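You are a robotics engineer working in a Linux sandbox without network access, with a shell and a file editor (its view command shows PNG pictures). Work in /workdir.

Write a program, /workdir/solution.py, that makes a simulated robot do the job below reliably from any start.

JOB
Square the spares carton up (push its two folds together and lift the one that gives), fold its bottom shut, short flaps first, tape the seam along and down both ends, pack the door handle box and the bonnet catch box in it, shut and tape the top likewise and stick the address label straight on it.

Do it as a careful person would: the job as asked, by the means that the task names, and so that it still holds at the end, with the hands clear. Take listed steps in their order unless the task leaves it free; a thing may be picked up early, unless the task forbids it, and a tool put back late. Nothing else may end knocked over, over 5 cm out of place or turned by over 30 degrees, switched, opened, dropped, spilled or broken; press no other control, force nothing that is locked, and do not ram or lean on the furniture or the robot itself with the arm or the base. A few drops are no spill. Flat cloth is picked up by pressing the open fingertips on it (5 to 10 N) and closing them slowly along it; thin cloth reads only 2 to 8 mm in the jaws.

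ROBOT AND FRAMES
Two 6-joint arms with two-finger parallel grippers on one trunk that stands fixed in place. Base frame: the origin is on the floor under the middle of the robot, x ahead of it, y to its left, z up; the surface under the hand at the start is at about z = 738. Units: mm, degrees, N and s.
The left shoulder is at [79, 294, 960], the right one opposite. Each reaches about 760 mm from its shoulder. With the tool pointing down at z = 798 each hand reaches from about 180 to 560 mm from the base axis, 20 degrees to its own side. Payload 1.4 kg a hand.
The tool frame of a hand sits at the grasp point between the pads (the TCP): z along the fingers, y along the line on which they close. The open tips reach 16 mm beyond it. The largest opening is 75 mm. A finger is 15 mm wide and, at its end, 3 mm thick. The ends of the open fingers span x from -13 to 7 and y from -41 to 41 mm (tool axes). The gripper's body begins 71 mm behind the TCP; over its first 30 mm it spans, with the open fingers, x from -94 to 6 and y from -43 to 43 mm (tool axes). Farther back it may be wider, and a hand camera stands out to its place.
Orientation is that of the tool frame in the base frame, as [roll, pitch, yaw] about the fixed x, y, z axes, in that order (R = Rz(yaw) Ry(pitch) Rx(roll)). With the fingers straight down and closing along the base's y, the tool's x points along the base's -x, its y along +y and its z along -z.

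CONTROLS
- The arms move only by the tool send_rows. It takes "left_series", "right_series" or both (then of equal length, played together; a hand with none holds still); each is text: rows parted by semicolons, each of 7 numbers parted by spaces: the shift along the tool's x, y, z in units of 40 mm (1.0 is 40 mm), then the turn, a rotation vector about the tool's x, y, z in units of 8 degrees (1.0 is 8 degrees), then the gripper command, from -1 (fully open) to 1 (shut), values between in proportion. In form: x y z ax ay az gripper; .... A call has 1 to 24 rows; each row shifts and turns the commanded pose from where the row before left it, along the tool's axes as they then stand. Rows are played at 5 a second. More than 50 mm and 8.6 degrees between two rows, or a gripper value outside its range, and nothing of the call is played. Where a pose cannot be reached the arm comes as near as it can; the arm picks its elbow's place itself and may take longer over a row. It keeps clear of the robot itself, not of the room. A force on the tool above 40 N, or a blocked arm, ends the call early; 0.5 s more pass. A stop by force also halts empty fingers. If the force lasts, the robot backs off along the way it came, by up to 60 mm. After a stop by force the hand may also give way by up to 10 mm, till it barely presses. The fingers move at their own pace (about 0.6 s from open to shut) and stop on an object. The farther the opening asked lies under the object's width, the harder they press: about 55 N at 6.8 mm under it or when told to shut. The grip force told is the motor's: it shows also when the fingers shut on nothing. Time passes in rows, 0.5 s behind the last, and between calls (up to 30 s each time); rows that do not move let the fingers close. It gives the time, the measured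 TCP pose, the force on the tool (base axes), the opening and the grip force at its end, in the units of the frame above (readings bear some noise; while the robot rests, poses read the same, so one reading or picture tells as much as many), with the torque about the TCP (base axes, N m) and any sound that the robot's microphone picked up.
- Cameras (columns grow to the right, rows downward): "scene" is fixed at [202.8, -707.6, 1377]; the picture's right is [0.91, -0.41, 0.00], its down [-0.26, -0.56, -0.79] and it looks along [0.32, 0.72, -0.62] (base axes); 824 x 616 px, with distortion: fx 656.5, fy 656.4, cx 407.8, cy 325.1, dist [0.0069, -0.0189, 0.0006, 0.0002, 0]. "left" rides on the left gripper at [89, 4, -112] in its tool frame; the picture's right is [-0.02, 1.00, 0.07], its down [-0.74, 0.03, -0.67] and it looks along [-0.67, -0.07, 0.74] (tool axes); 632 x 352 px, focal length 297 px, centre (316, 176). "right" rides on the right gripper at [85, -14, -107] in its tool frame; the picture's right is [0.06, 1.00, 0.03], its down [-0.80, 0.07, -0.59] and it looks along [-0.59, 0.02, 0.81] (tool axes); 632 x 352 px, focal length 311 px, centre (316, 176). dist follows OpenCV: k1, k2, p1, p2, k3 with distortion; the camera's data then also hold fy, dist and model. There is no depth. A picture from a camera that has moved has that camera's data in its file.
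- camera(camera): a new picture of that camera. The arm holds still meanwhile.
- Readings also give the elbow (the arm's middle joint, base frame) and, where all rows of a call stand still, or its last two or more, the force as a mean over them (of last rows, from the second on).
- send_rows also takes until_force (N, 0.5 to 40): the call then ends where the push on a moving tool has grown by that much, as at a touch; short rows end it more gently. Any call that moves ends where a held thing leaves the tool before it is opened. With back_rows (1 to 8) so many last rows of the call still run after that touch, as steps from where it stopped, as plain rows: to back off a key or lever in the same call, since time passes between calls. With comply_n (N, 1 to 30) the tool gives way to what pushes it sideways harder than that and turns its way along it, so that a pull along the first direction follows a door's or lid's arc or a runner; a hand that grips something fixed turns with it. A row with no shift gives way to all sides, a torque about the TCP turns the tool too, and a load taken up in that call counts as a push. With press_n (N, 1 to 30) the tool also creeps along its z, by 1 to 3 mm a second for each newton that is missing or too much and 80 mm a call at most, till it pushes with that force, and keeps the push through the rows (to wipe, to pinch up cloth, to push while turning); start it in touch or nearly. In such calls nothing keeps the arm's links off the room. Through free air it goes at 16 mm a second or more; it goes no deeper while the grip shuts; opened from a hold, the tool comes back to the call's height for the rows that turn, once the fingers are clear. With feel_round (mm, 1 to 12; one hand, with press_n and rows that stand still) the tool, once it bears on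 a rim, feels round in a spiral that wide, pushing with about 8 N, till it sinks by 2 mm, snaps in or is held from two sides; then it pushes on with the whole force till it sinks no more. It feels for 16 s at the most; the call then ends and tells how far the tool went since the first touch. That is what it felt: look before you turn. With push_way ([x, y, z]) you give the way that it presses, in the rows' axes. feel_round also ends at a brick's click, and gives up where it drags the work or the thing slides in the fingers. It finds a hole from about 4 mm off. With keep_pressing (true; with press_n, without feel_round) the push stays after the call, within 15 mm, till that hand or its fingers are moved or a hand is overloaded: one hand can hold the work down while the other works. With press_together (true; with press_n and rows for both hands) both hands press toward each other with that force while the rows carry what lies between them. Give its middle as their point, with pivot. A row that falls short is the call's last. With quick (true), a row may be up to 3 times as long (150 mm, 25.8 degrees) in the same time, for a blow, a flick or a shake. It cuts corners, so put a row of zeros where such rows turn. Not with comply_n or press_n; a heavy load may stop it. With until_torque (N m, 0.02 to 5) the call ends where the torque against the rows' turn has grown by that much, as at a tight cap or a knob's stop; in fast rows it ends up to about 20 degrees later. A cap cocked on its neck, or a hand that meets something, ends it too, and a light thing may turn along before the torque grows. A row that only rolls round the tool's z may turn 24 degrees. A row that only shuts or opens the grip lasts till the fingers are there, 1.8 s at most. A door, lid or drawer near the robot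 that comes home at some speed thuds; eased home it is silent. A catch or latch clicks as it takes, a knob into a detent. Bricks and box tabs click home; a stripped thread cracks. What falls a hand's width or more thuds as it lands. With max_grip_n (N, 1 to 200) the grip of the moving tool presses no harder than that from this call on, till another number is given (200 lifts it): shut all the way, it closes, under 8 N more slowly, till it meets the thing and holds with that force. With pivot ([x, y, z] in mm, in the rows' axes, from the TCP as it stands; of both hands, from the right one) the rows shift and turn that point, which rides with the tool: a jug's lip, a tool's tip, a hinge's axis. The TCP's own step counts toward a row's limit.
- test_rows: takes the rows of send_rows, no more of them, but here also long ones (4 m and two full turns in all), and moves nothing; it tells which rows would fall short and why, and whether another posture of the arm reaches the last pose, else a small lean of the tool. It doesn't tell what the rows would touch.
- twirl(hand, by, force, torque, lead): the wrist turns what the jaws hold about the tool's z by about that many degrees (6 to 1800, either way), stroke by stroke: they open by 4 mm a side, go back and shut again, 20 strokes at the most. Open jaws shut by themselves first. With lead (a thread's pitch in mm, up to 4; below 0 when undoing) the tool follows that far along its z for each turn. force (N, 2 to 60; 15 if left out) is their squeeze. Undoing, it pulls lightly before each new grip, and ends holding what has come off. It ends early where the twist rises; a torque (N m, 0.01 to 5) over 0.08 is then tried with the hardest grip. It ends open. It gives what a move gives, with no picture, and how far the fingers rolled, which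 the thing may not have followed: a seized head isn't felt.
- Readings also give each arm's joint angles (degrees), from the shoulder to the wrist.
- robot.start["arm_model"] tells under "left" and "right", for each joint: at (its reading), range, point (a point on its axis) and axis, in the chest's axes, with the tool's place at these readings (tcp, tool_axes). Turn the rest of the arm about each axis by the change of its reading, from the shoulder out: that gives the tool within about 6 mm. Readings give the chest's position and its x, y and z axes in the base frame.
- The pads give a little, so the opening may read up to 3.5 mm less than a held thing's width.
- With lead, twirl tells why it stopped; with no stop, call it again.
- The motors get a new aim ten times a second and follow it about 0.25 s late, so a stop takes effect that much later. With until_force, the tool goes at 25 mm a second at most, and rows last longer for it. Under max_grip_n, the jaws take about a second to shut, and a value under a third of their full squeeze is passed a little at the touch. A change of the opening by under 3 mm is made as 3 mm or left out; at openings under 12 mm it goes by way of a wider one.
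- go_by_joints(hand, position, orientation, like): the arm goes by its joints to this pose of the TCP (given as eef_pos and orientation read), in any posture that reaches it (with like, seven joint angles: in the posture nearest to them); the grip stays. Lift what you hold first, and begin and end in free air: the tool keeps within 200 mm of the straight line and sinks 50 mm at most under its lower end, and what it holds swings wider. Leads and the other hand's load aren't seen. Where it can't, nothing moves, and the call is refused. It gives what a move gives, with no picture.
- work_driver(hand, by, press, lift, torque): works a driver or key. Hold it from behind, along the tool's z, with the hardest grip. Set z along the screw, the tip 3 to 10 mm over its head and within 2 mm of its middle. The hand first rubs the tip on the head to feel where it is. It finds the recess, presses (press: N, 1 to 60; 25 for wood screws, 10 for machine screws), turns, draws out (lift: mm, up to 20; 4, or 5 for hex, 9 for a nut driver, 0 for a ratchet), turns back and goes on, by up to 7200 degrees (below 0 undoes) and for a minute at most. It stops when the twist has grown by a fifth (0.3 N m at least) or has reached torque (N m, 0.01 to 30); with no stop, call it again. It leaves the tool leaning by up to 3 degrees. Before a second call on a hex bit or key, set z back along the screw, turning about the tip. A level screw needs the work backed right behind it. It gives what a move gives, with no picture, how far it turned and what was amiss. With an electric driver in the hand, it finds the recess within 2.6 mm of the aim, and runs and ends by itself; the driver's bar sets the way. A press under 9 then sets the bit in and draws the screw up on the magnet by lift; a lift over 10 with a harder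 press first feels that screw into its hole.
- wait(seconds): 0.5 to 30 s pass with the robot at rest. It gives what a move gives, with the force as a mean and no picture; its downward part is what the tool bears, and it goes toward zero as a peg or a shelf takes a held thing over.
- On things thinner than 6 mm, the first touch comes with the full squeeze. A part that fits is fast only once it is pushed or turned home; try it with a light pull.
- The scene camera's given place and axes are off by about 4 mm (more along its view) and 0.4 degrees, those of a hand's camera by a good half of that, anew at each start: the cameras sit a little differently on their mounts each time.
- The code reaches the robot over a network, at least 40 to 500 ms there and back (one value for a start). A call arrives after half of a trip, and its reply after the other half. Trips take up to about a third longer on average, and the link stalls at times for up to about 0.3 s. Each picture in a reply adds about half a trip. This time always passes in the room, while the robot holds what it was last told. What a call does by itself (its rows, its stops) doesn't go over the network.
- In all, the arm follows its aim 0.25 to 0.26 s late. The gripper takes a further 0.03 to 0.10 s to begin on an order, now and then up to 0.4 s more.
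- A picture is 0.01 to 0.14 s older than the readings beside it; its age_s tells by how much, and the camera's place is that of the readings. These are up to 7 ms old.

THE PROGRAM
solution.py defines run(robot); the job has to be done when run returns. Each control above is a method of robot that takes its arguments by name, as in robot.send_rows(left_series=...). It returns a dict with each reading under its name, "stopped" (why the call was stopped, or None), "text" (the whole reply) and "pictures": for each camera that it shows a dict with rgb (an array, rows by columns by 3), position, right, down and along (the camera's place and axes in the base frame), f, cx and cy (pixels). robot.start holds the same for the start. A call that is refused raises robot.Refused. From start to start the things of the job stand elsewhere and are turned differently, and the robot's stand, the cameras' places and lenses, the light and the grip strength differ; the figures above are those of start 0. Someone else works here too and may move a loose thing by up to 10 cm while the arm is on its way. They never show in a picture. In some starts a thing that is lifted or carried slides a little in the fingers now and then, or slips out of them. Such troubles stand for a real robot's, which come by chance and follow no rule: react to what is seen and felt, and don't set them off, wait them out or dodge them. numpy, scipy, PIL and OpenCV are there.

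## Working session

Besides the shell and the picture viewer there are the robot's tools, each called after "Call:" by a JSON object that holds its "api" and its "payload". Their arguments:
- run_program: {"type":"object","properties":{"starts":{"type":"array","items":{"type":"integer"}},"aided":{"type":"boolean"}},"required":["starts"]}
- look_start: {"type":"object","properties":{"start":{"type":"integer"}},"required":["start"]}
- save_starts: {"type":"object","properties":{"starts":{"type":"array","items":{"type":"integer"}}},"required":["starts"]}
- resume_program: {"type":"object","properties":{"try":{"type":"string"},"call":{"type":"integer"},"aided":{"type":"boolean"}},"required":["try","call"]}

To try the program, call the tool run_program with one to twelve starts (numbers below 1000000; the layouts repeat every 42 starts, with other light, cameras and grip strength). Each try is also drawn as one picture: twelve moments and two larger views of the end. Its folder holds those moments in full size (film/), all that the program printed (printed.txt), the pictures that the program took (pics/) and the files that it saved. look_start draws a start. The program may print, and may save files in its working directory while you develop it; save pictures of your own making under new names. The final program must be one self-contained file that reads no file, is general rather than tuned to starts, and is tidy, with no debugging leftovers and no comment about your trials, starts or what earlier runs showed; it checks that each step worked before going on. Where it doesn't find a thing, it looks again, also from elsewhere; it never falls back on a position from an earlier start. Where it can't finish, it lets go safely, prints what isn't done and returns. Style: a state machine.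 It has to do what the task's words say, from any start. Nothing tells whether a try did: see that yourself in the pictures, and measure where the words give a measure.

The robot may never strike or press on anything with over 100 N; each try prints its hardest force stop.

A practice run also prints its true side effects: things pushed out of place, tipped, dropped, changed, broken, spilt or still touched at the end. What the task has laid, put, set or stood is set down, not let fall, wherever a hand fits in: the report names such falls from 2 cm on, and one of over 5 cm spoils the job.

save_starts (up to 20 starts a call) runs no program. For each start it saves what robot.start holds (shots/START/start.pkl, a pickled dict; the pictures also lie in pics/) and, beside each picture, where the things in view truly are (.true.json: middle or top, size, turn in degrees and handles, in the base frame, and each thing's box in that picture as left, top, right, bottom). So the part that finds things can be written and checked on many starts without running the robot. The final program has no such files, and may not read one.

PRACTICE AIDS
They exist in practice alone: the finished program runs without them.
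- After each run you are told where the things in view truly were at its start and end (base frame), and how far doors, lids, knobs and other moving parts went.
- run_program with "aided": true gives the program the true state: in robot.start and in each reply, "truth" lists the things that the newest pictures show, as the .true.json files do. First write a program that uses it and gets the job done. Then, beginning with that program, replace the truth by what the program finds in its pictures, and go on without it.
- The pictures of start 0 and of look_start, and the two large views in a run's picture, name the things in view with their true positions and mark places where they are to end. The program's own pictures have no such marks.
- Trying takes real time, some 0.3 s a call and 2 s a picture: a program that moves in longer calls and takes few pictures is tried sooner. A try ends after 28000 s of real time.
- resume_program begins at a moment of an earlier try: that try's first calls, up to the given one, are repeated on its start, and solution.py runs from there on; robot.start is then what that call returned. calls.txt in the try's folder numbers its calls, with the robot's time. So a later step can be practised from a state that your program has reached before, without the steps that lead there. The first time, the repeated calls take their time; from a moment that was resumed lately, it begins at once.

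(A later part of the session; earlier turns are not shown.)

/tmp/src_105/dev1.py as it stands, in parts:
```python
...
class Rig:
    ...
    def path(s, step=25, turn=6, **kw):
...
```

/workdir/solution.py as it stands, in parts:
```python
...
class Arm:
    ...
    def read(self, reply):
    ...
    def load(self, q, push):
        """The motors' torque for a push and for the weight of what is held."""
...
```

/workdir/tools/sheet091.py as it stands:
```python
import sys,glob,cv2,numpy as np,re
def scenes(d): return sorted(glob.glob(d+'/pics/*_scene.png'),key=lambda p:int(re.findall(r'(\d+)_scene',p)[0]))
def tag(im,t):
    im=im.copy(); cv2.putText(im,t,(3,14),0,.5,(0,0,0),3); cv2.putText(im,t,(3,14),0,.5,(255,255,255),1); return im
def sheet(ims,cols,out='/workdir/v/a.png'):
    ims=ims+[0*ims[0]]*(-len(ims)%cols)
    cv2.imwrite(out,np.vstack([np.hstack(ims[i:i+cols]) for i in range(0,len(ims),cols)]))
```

View /workdir/v/a.png

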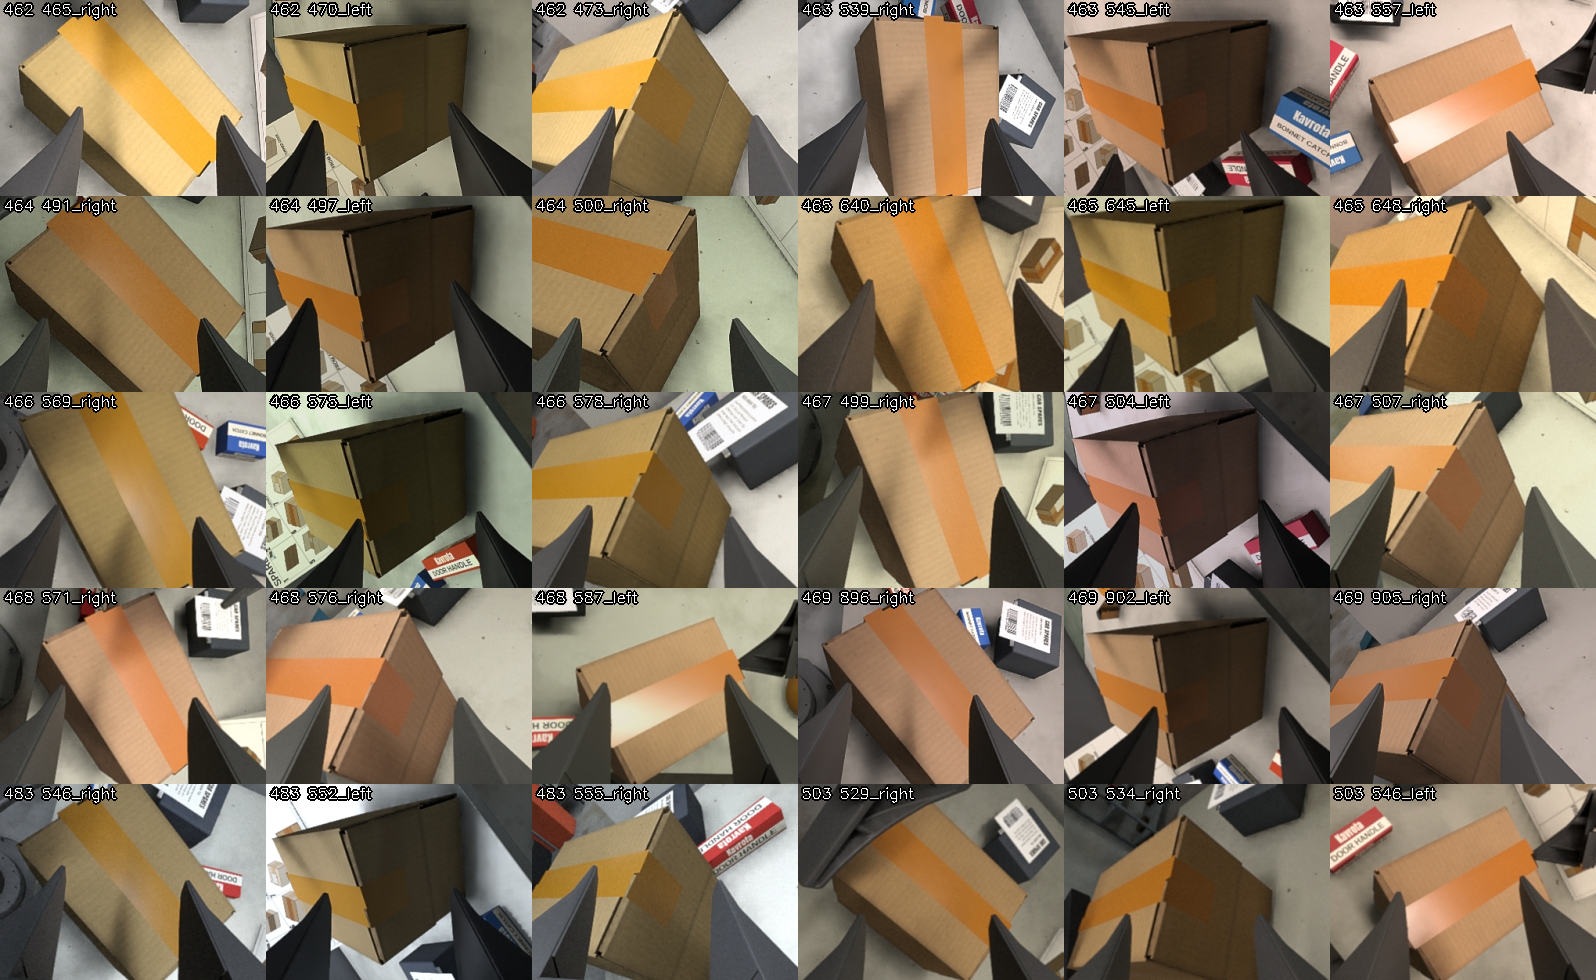

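View /workdir/v/b.png

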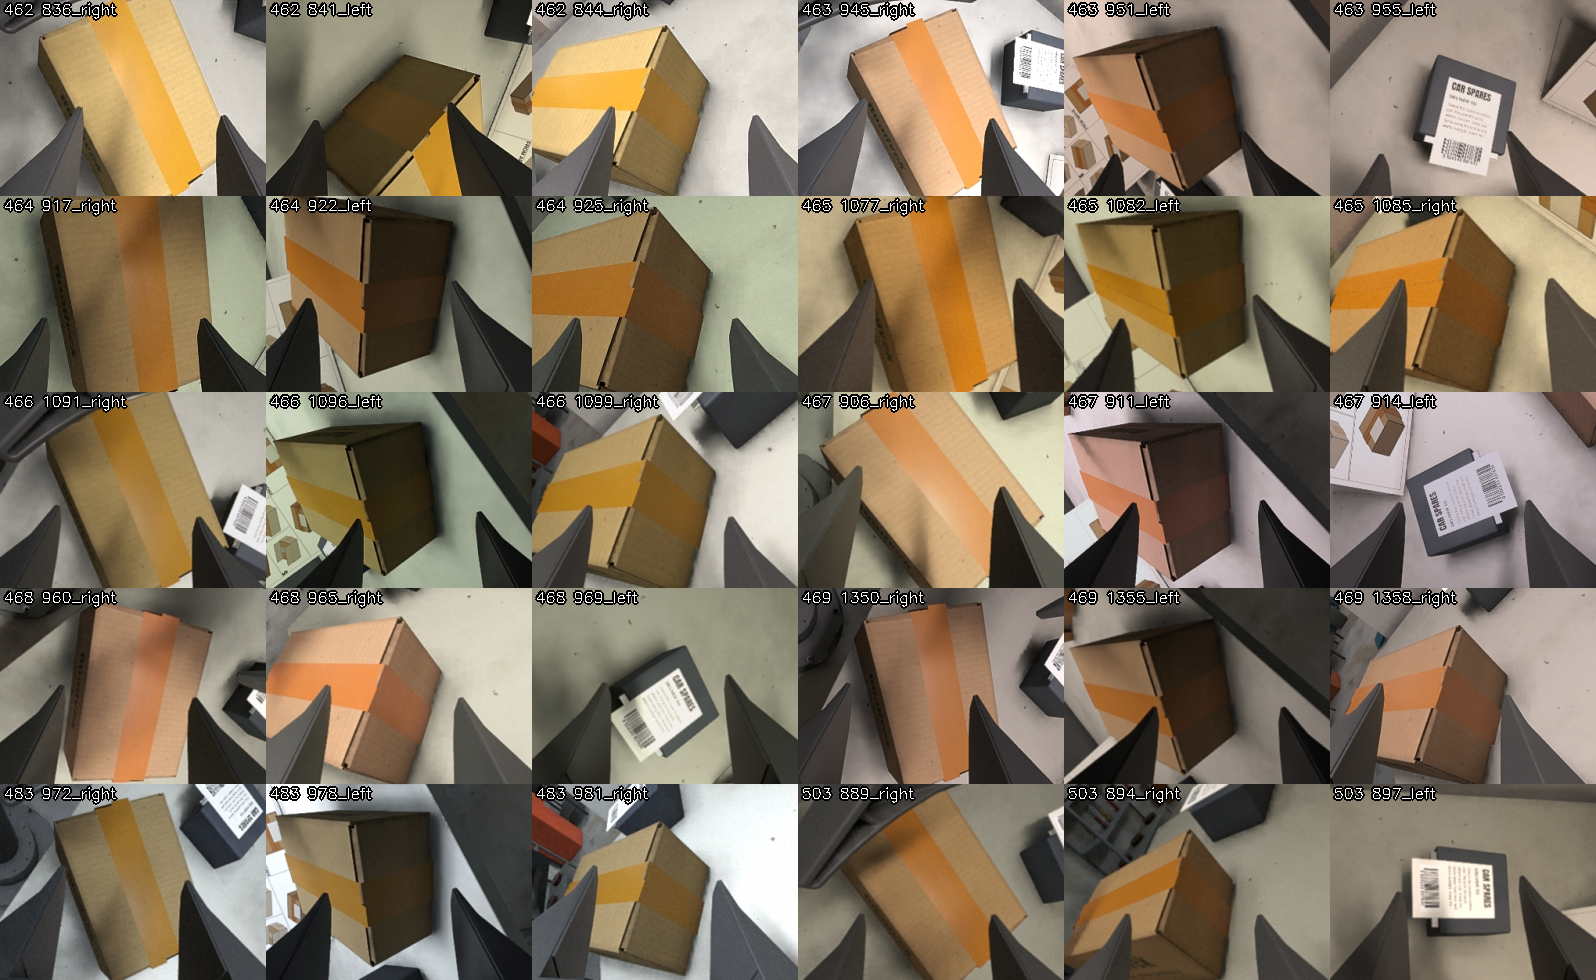

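View /workdir/v/c.png

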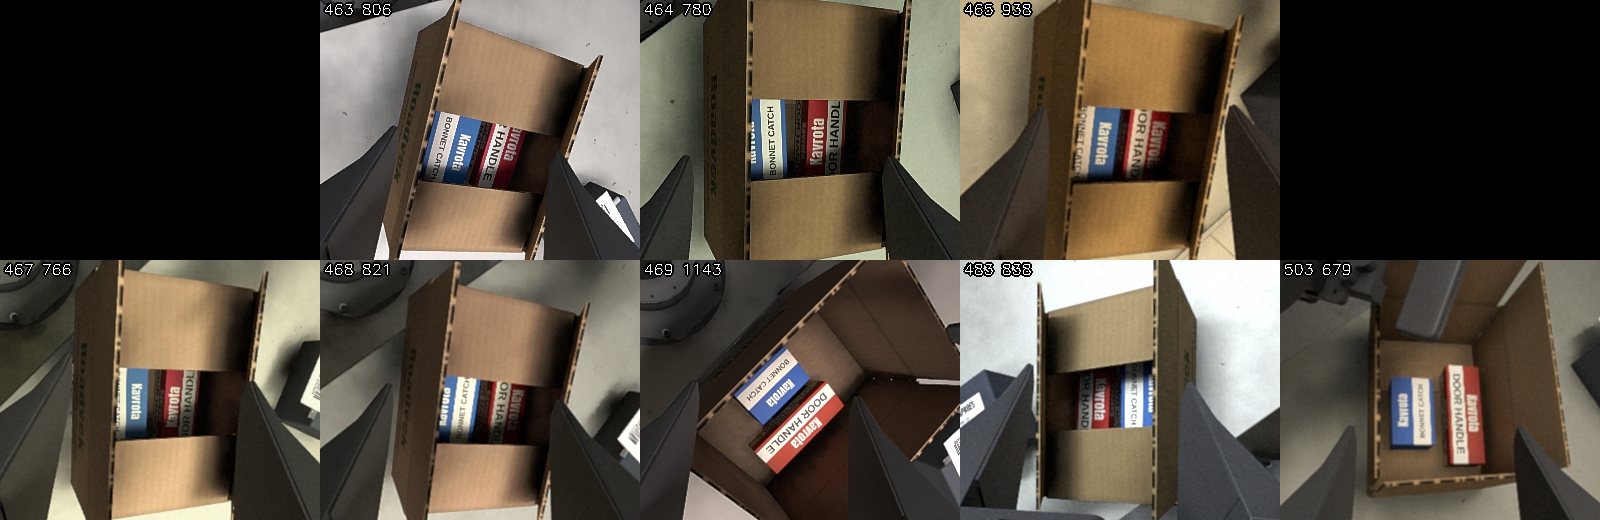

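```bash
cd /workdir && cat > /tmp/u10.py <<'E'
exec(open('/workdir/tools/sheet091.py').read())
import os,json
ims=[]
for s,last in ((462,832),(466,1087)):
    fs=sorted((int(os.path.basename(f).split('_')[0]),f) for f in glob.glob('/workdir/runs/106_start%d/pics/*_right.png'%s))
    n,f=[x for x in fs if x[0]<last-125][-1]
    ims.append(tag(cv2.resize(cv2.imread(f)[:260,156:476],(420,340)),'%d %d'%(s,n)))
for s,c in ((463,(422,-195,790)),(467,(452,-152,793)),(468,(453,-110,789)),(503,(425,-97,784))):
    f=scenes('/workdir/runs/106_start%d'%s)[-1]; P=json.load(open(f[:-4]+'.json')); v=np.array(c)-P['position']; z=v@P['along']
    u=np.array([P['cx']+P['f']*(v@P['right'])/z,P['cy']+P['f']*(v@P['down'])/z]); k=420/(330*P['f']/z)
    im=cv2.warpAffine(cv2.imread(f),np.array([[k,0,210-k*u[0]],[0,k,170-k*u[1]]]),(420,340),flags=cv2.INTER_CUBIC)
    ims.append(tag((255*(im/255.)**.75).astype(np.uint8),str(s)))
sheet(ims,3)
E
python3 /tmp/u10.py; grep -n -i "open(\|pickle\|truth\|imread\|imwrite\|debug\|trial\|TODO\|start [0-9]" solution.py; sed -n 1,32p solution.py; python3 -m py_compile solution.py && echo compiles; cmp solution.py runs/106_start462/solution.py && echo same
```

```text
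"""Squares up the spares carton, tapes its bottom, packs two boxes, tapes its top and labels it.

The state machine is the class Job, at the end of this file. Its states run in this order:

    come_home, survey, note_gun, lay_out, square, stand_up,
    fold_short, fold_long, take_gun, tape, check_tape       (the bottom)
    turn, check_turn, pack, check_pack                      (where needed, arrange and sweep)
    fold_short, fold_long, take_gun, tape, check_tape       (the top)
    make_way, peel, label, check_label, clear

A step that fails its check leads to recover, and to fetch_gun if the tape gun has fallen. A
state that comes round too often leads to give_up. Units are mm, degrees, N and s.
"""

import copy
import itertools
import math
from collections import Counter
from contextlib import contextmanager, suppress
from functools import cached_property, partial

import cv2
import numpy as np
from scipy.optimize import minimize
from scipy.sparse import coo_matrix
from scipy.sparse.csgraph import connected_components
from scipy.spatial.transform import Rotation

HANDS = ("left", "right")
X, Y, Z = np.eye(3)


compiles
same
```

View /workdir/v/a.png

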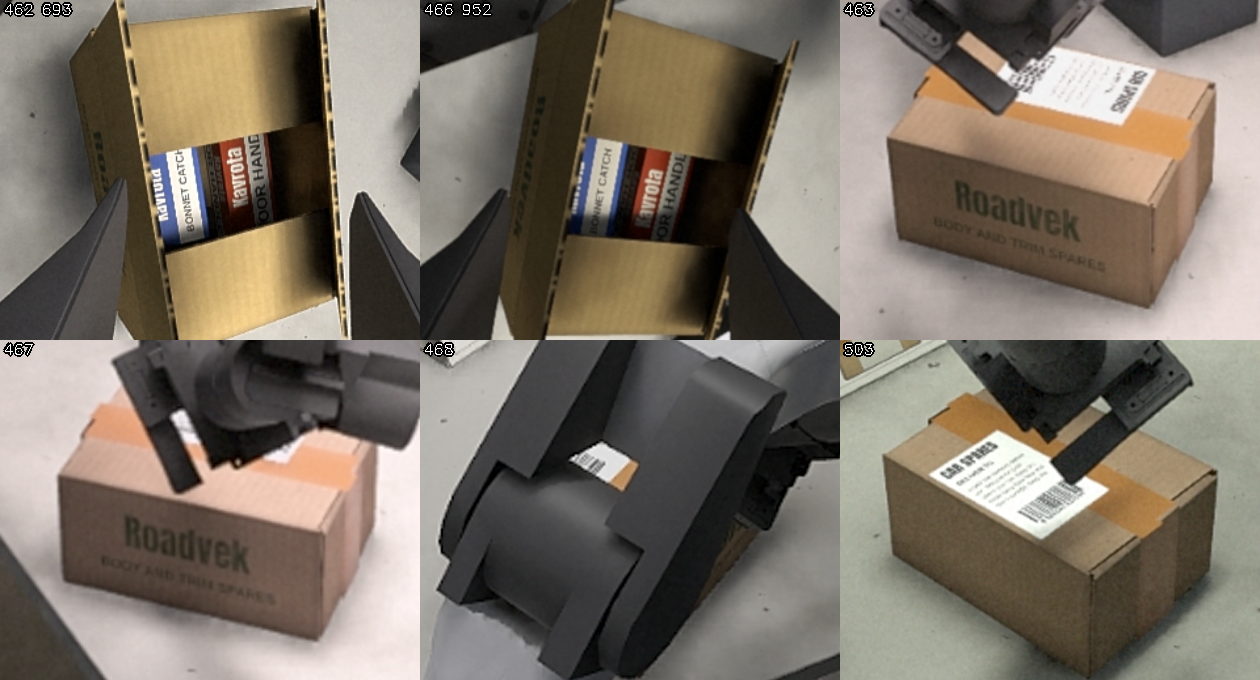

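```bash
cd /workdir && cat > /tmp/u11.py <<'E'
exec(open('/workdir/tools/sheet091.py').read())
d='/workdir/runs/106_start468'
ims=[]
for n in (567,956):
    im=cv2.imread(d+'/pics/%d_left.png'%n)[:260,156:476]; ims.append(tag(cv2.resize((255*(im/255.)**.7).astype(np.uint8),(520,420),interpolation=cv2.INTER_CUBIC),str(n)))
im=cv2.imread(sorted(glob.glob(d+'/film/*'))[-1]); H,W=im.shape[:2]
im=im[int(.38*H):int(.72*H),int(.47*W):int(.72*W)]; ims.append(cv2.resize((255*(im/255.)**.7).astype(np.uint8),(520,420),interpolation=cv2.INTER_CUBIC))
sheet(ims,3)
E
python3 /tmp/u11.py
```

```text
(no output)
```

View /workdir/v/a.png

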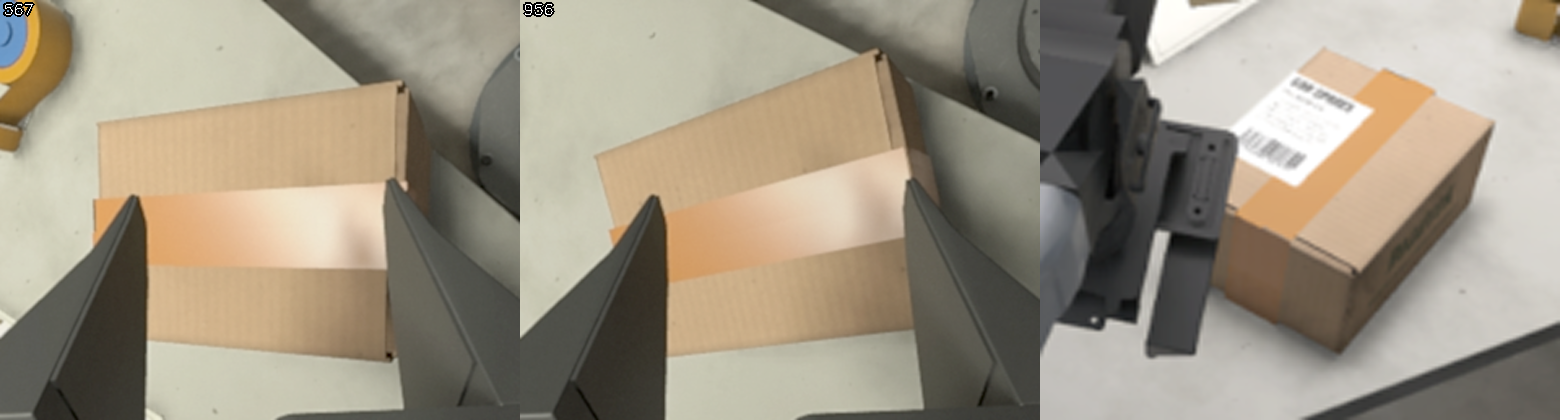

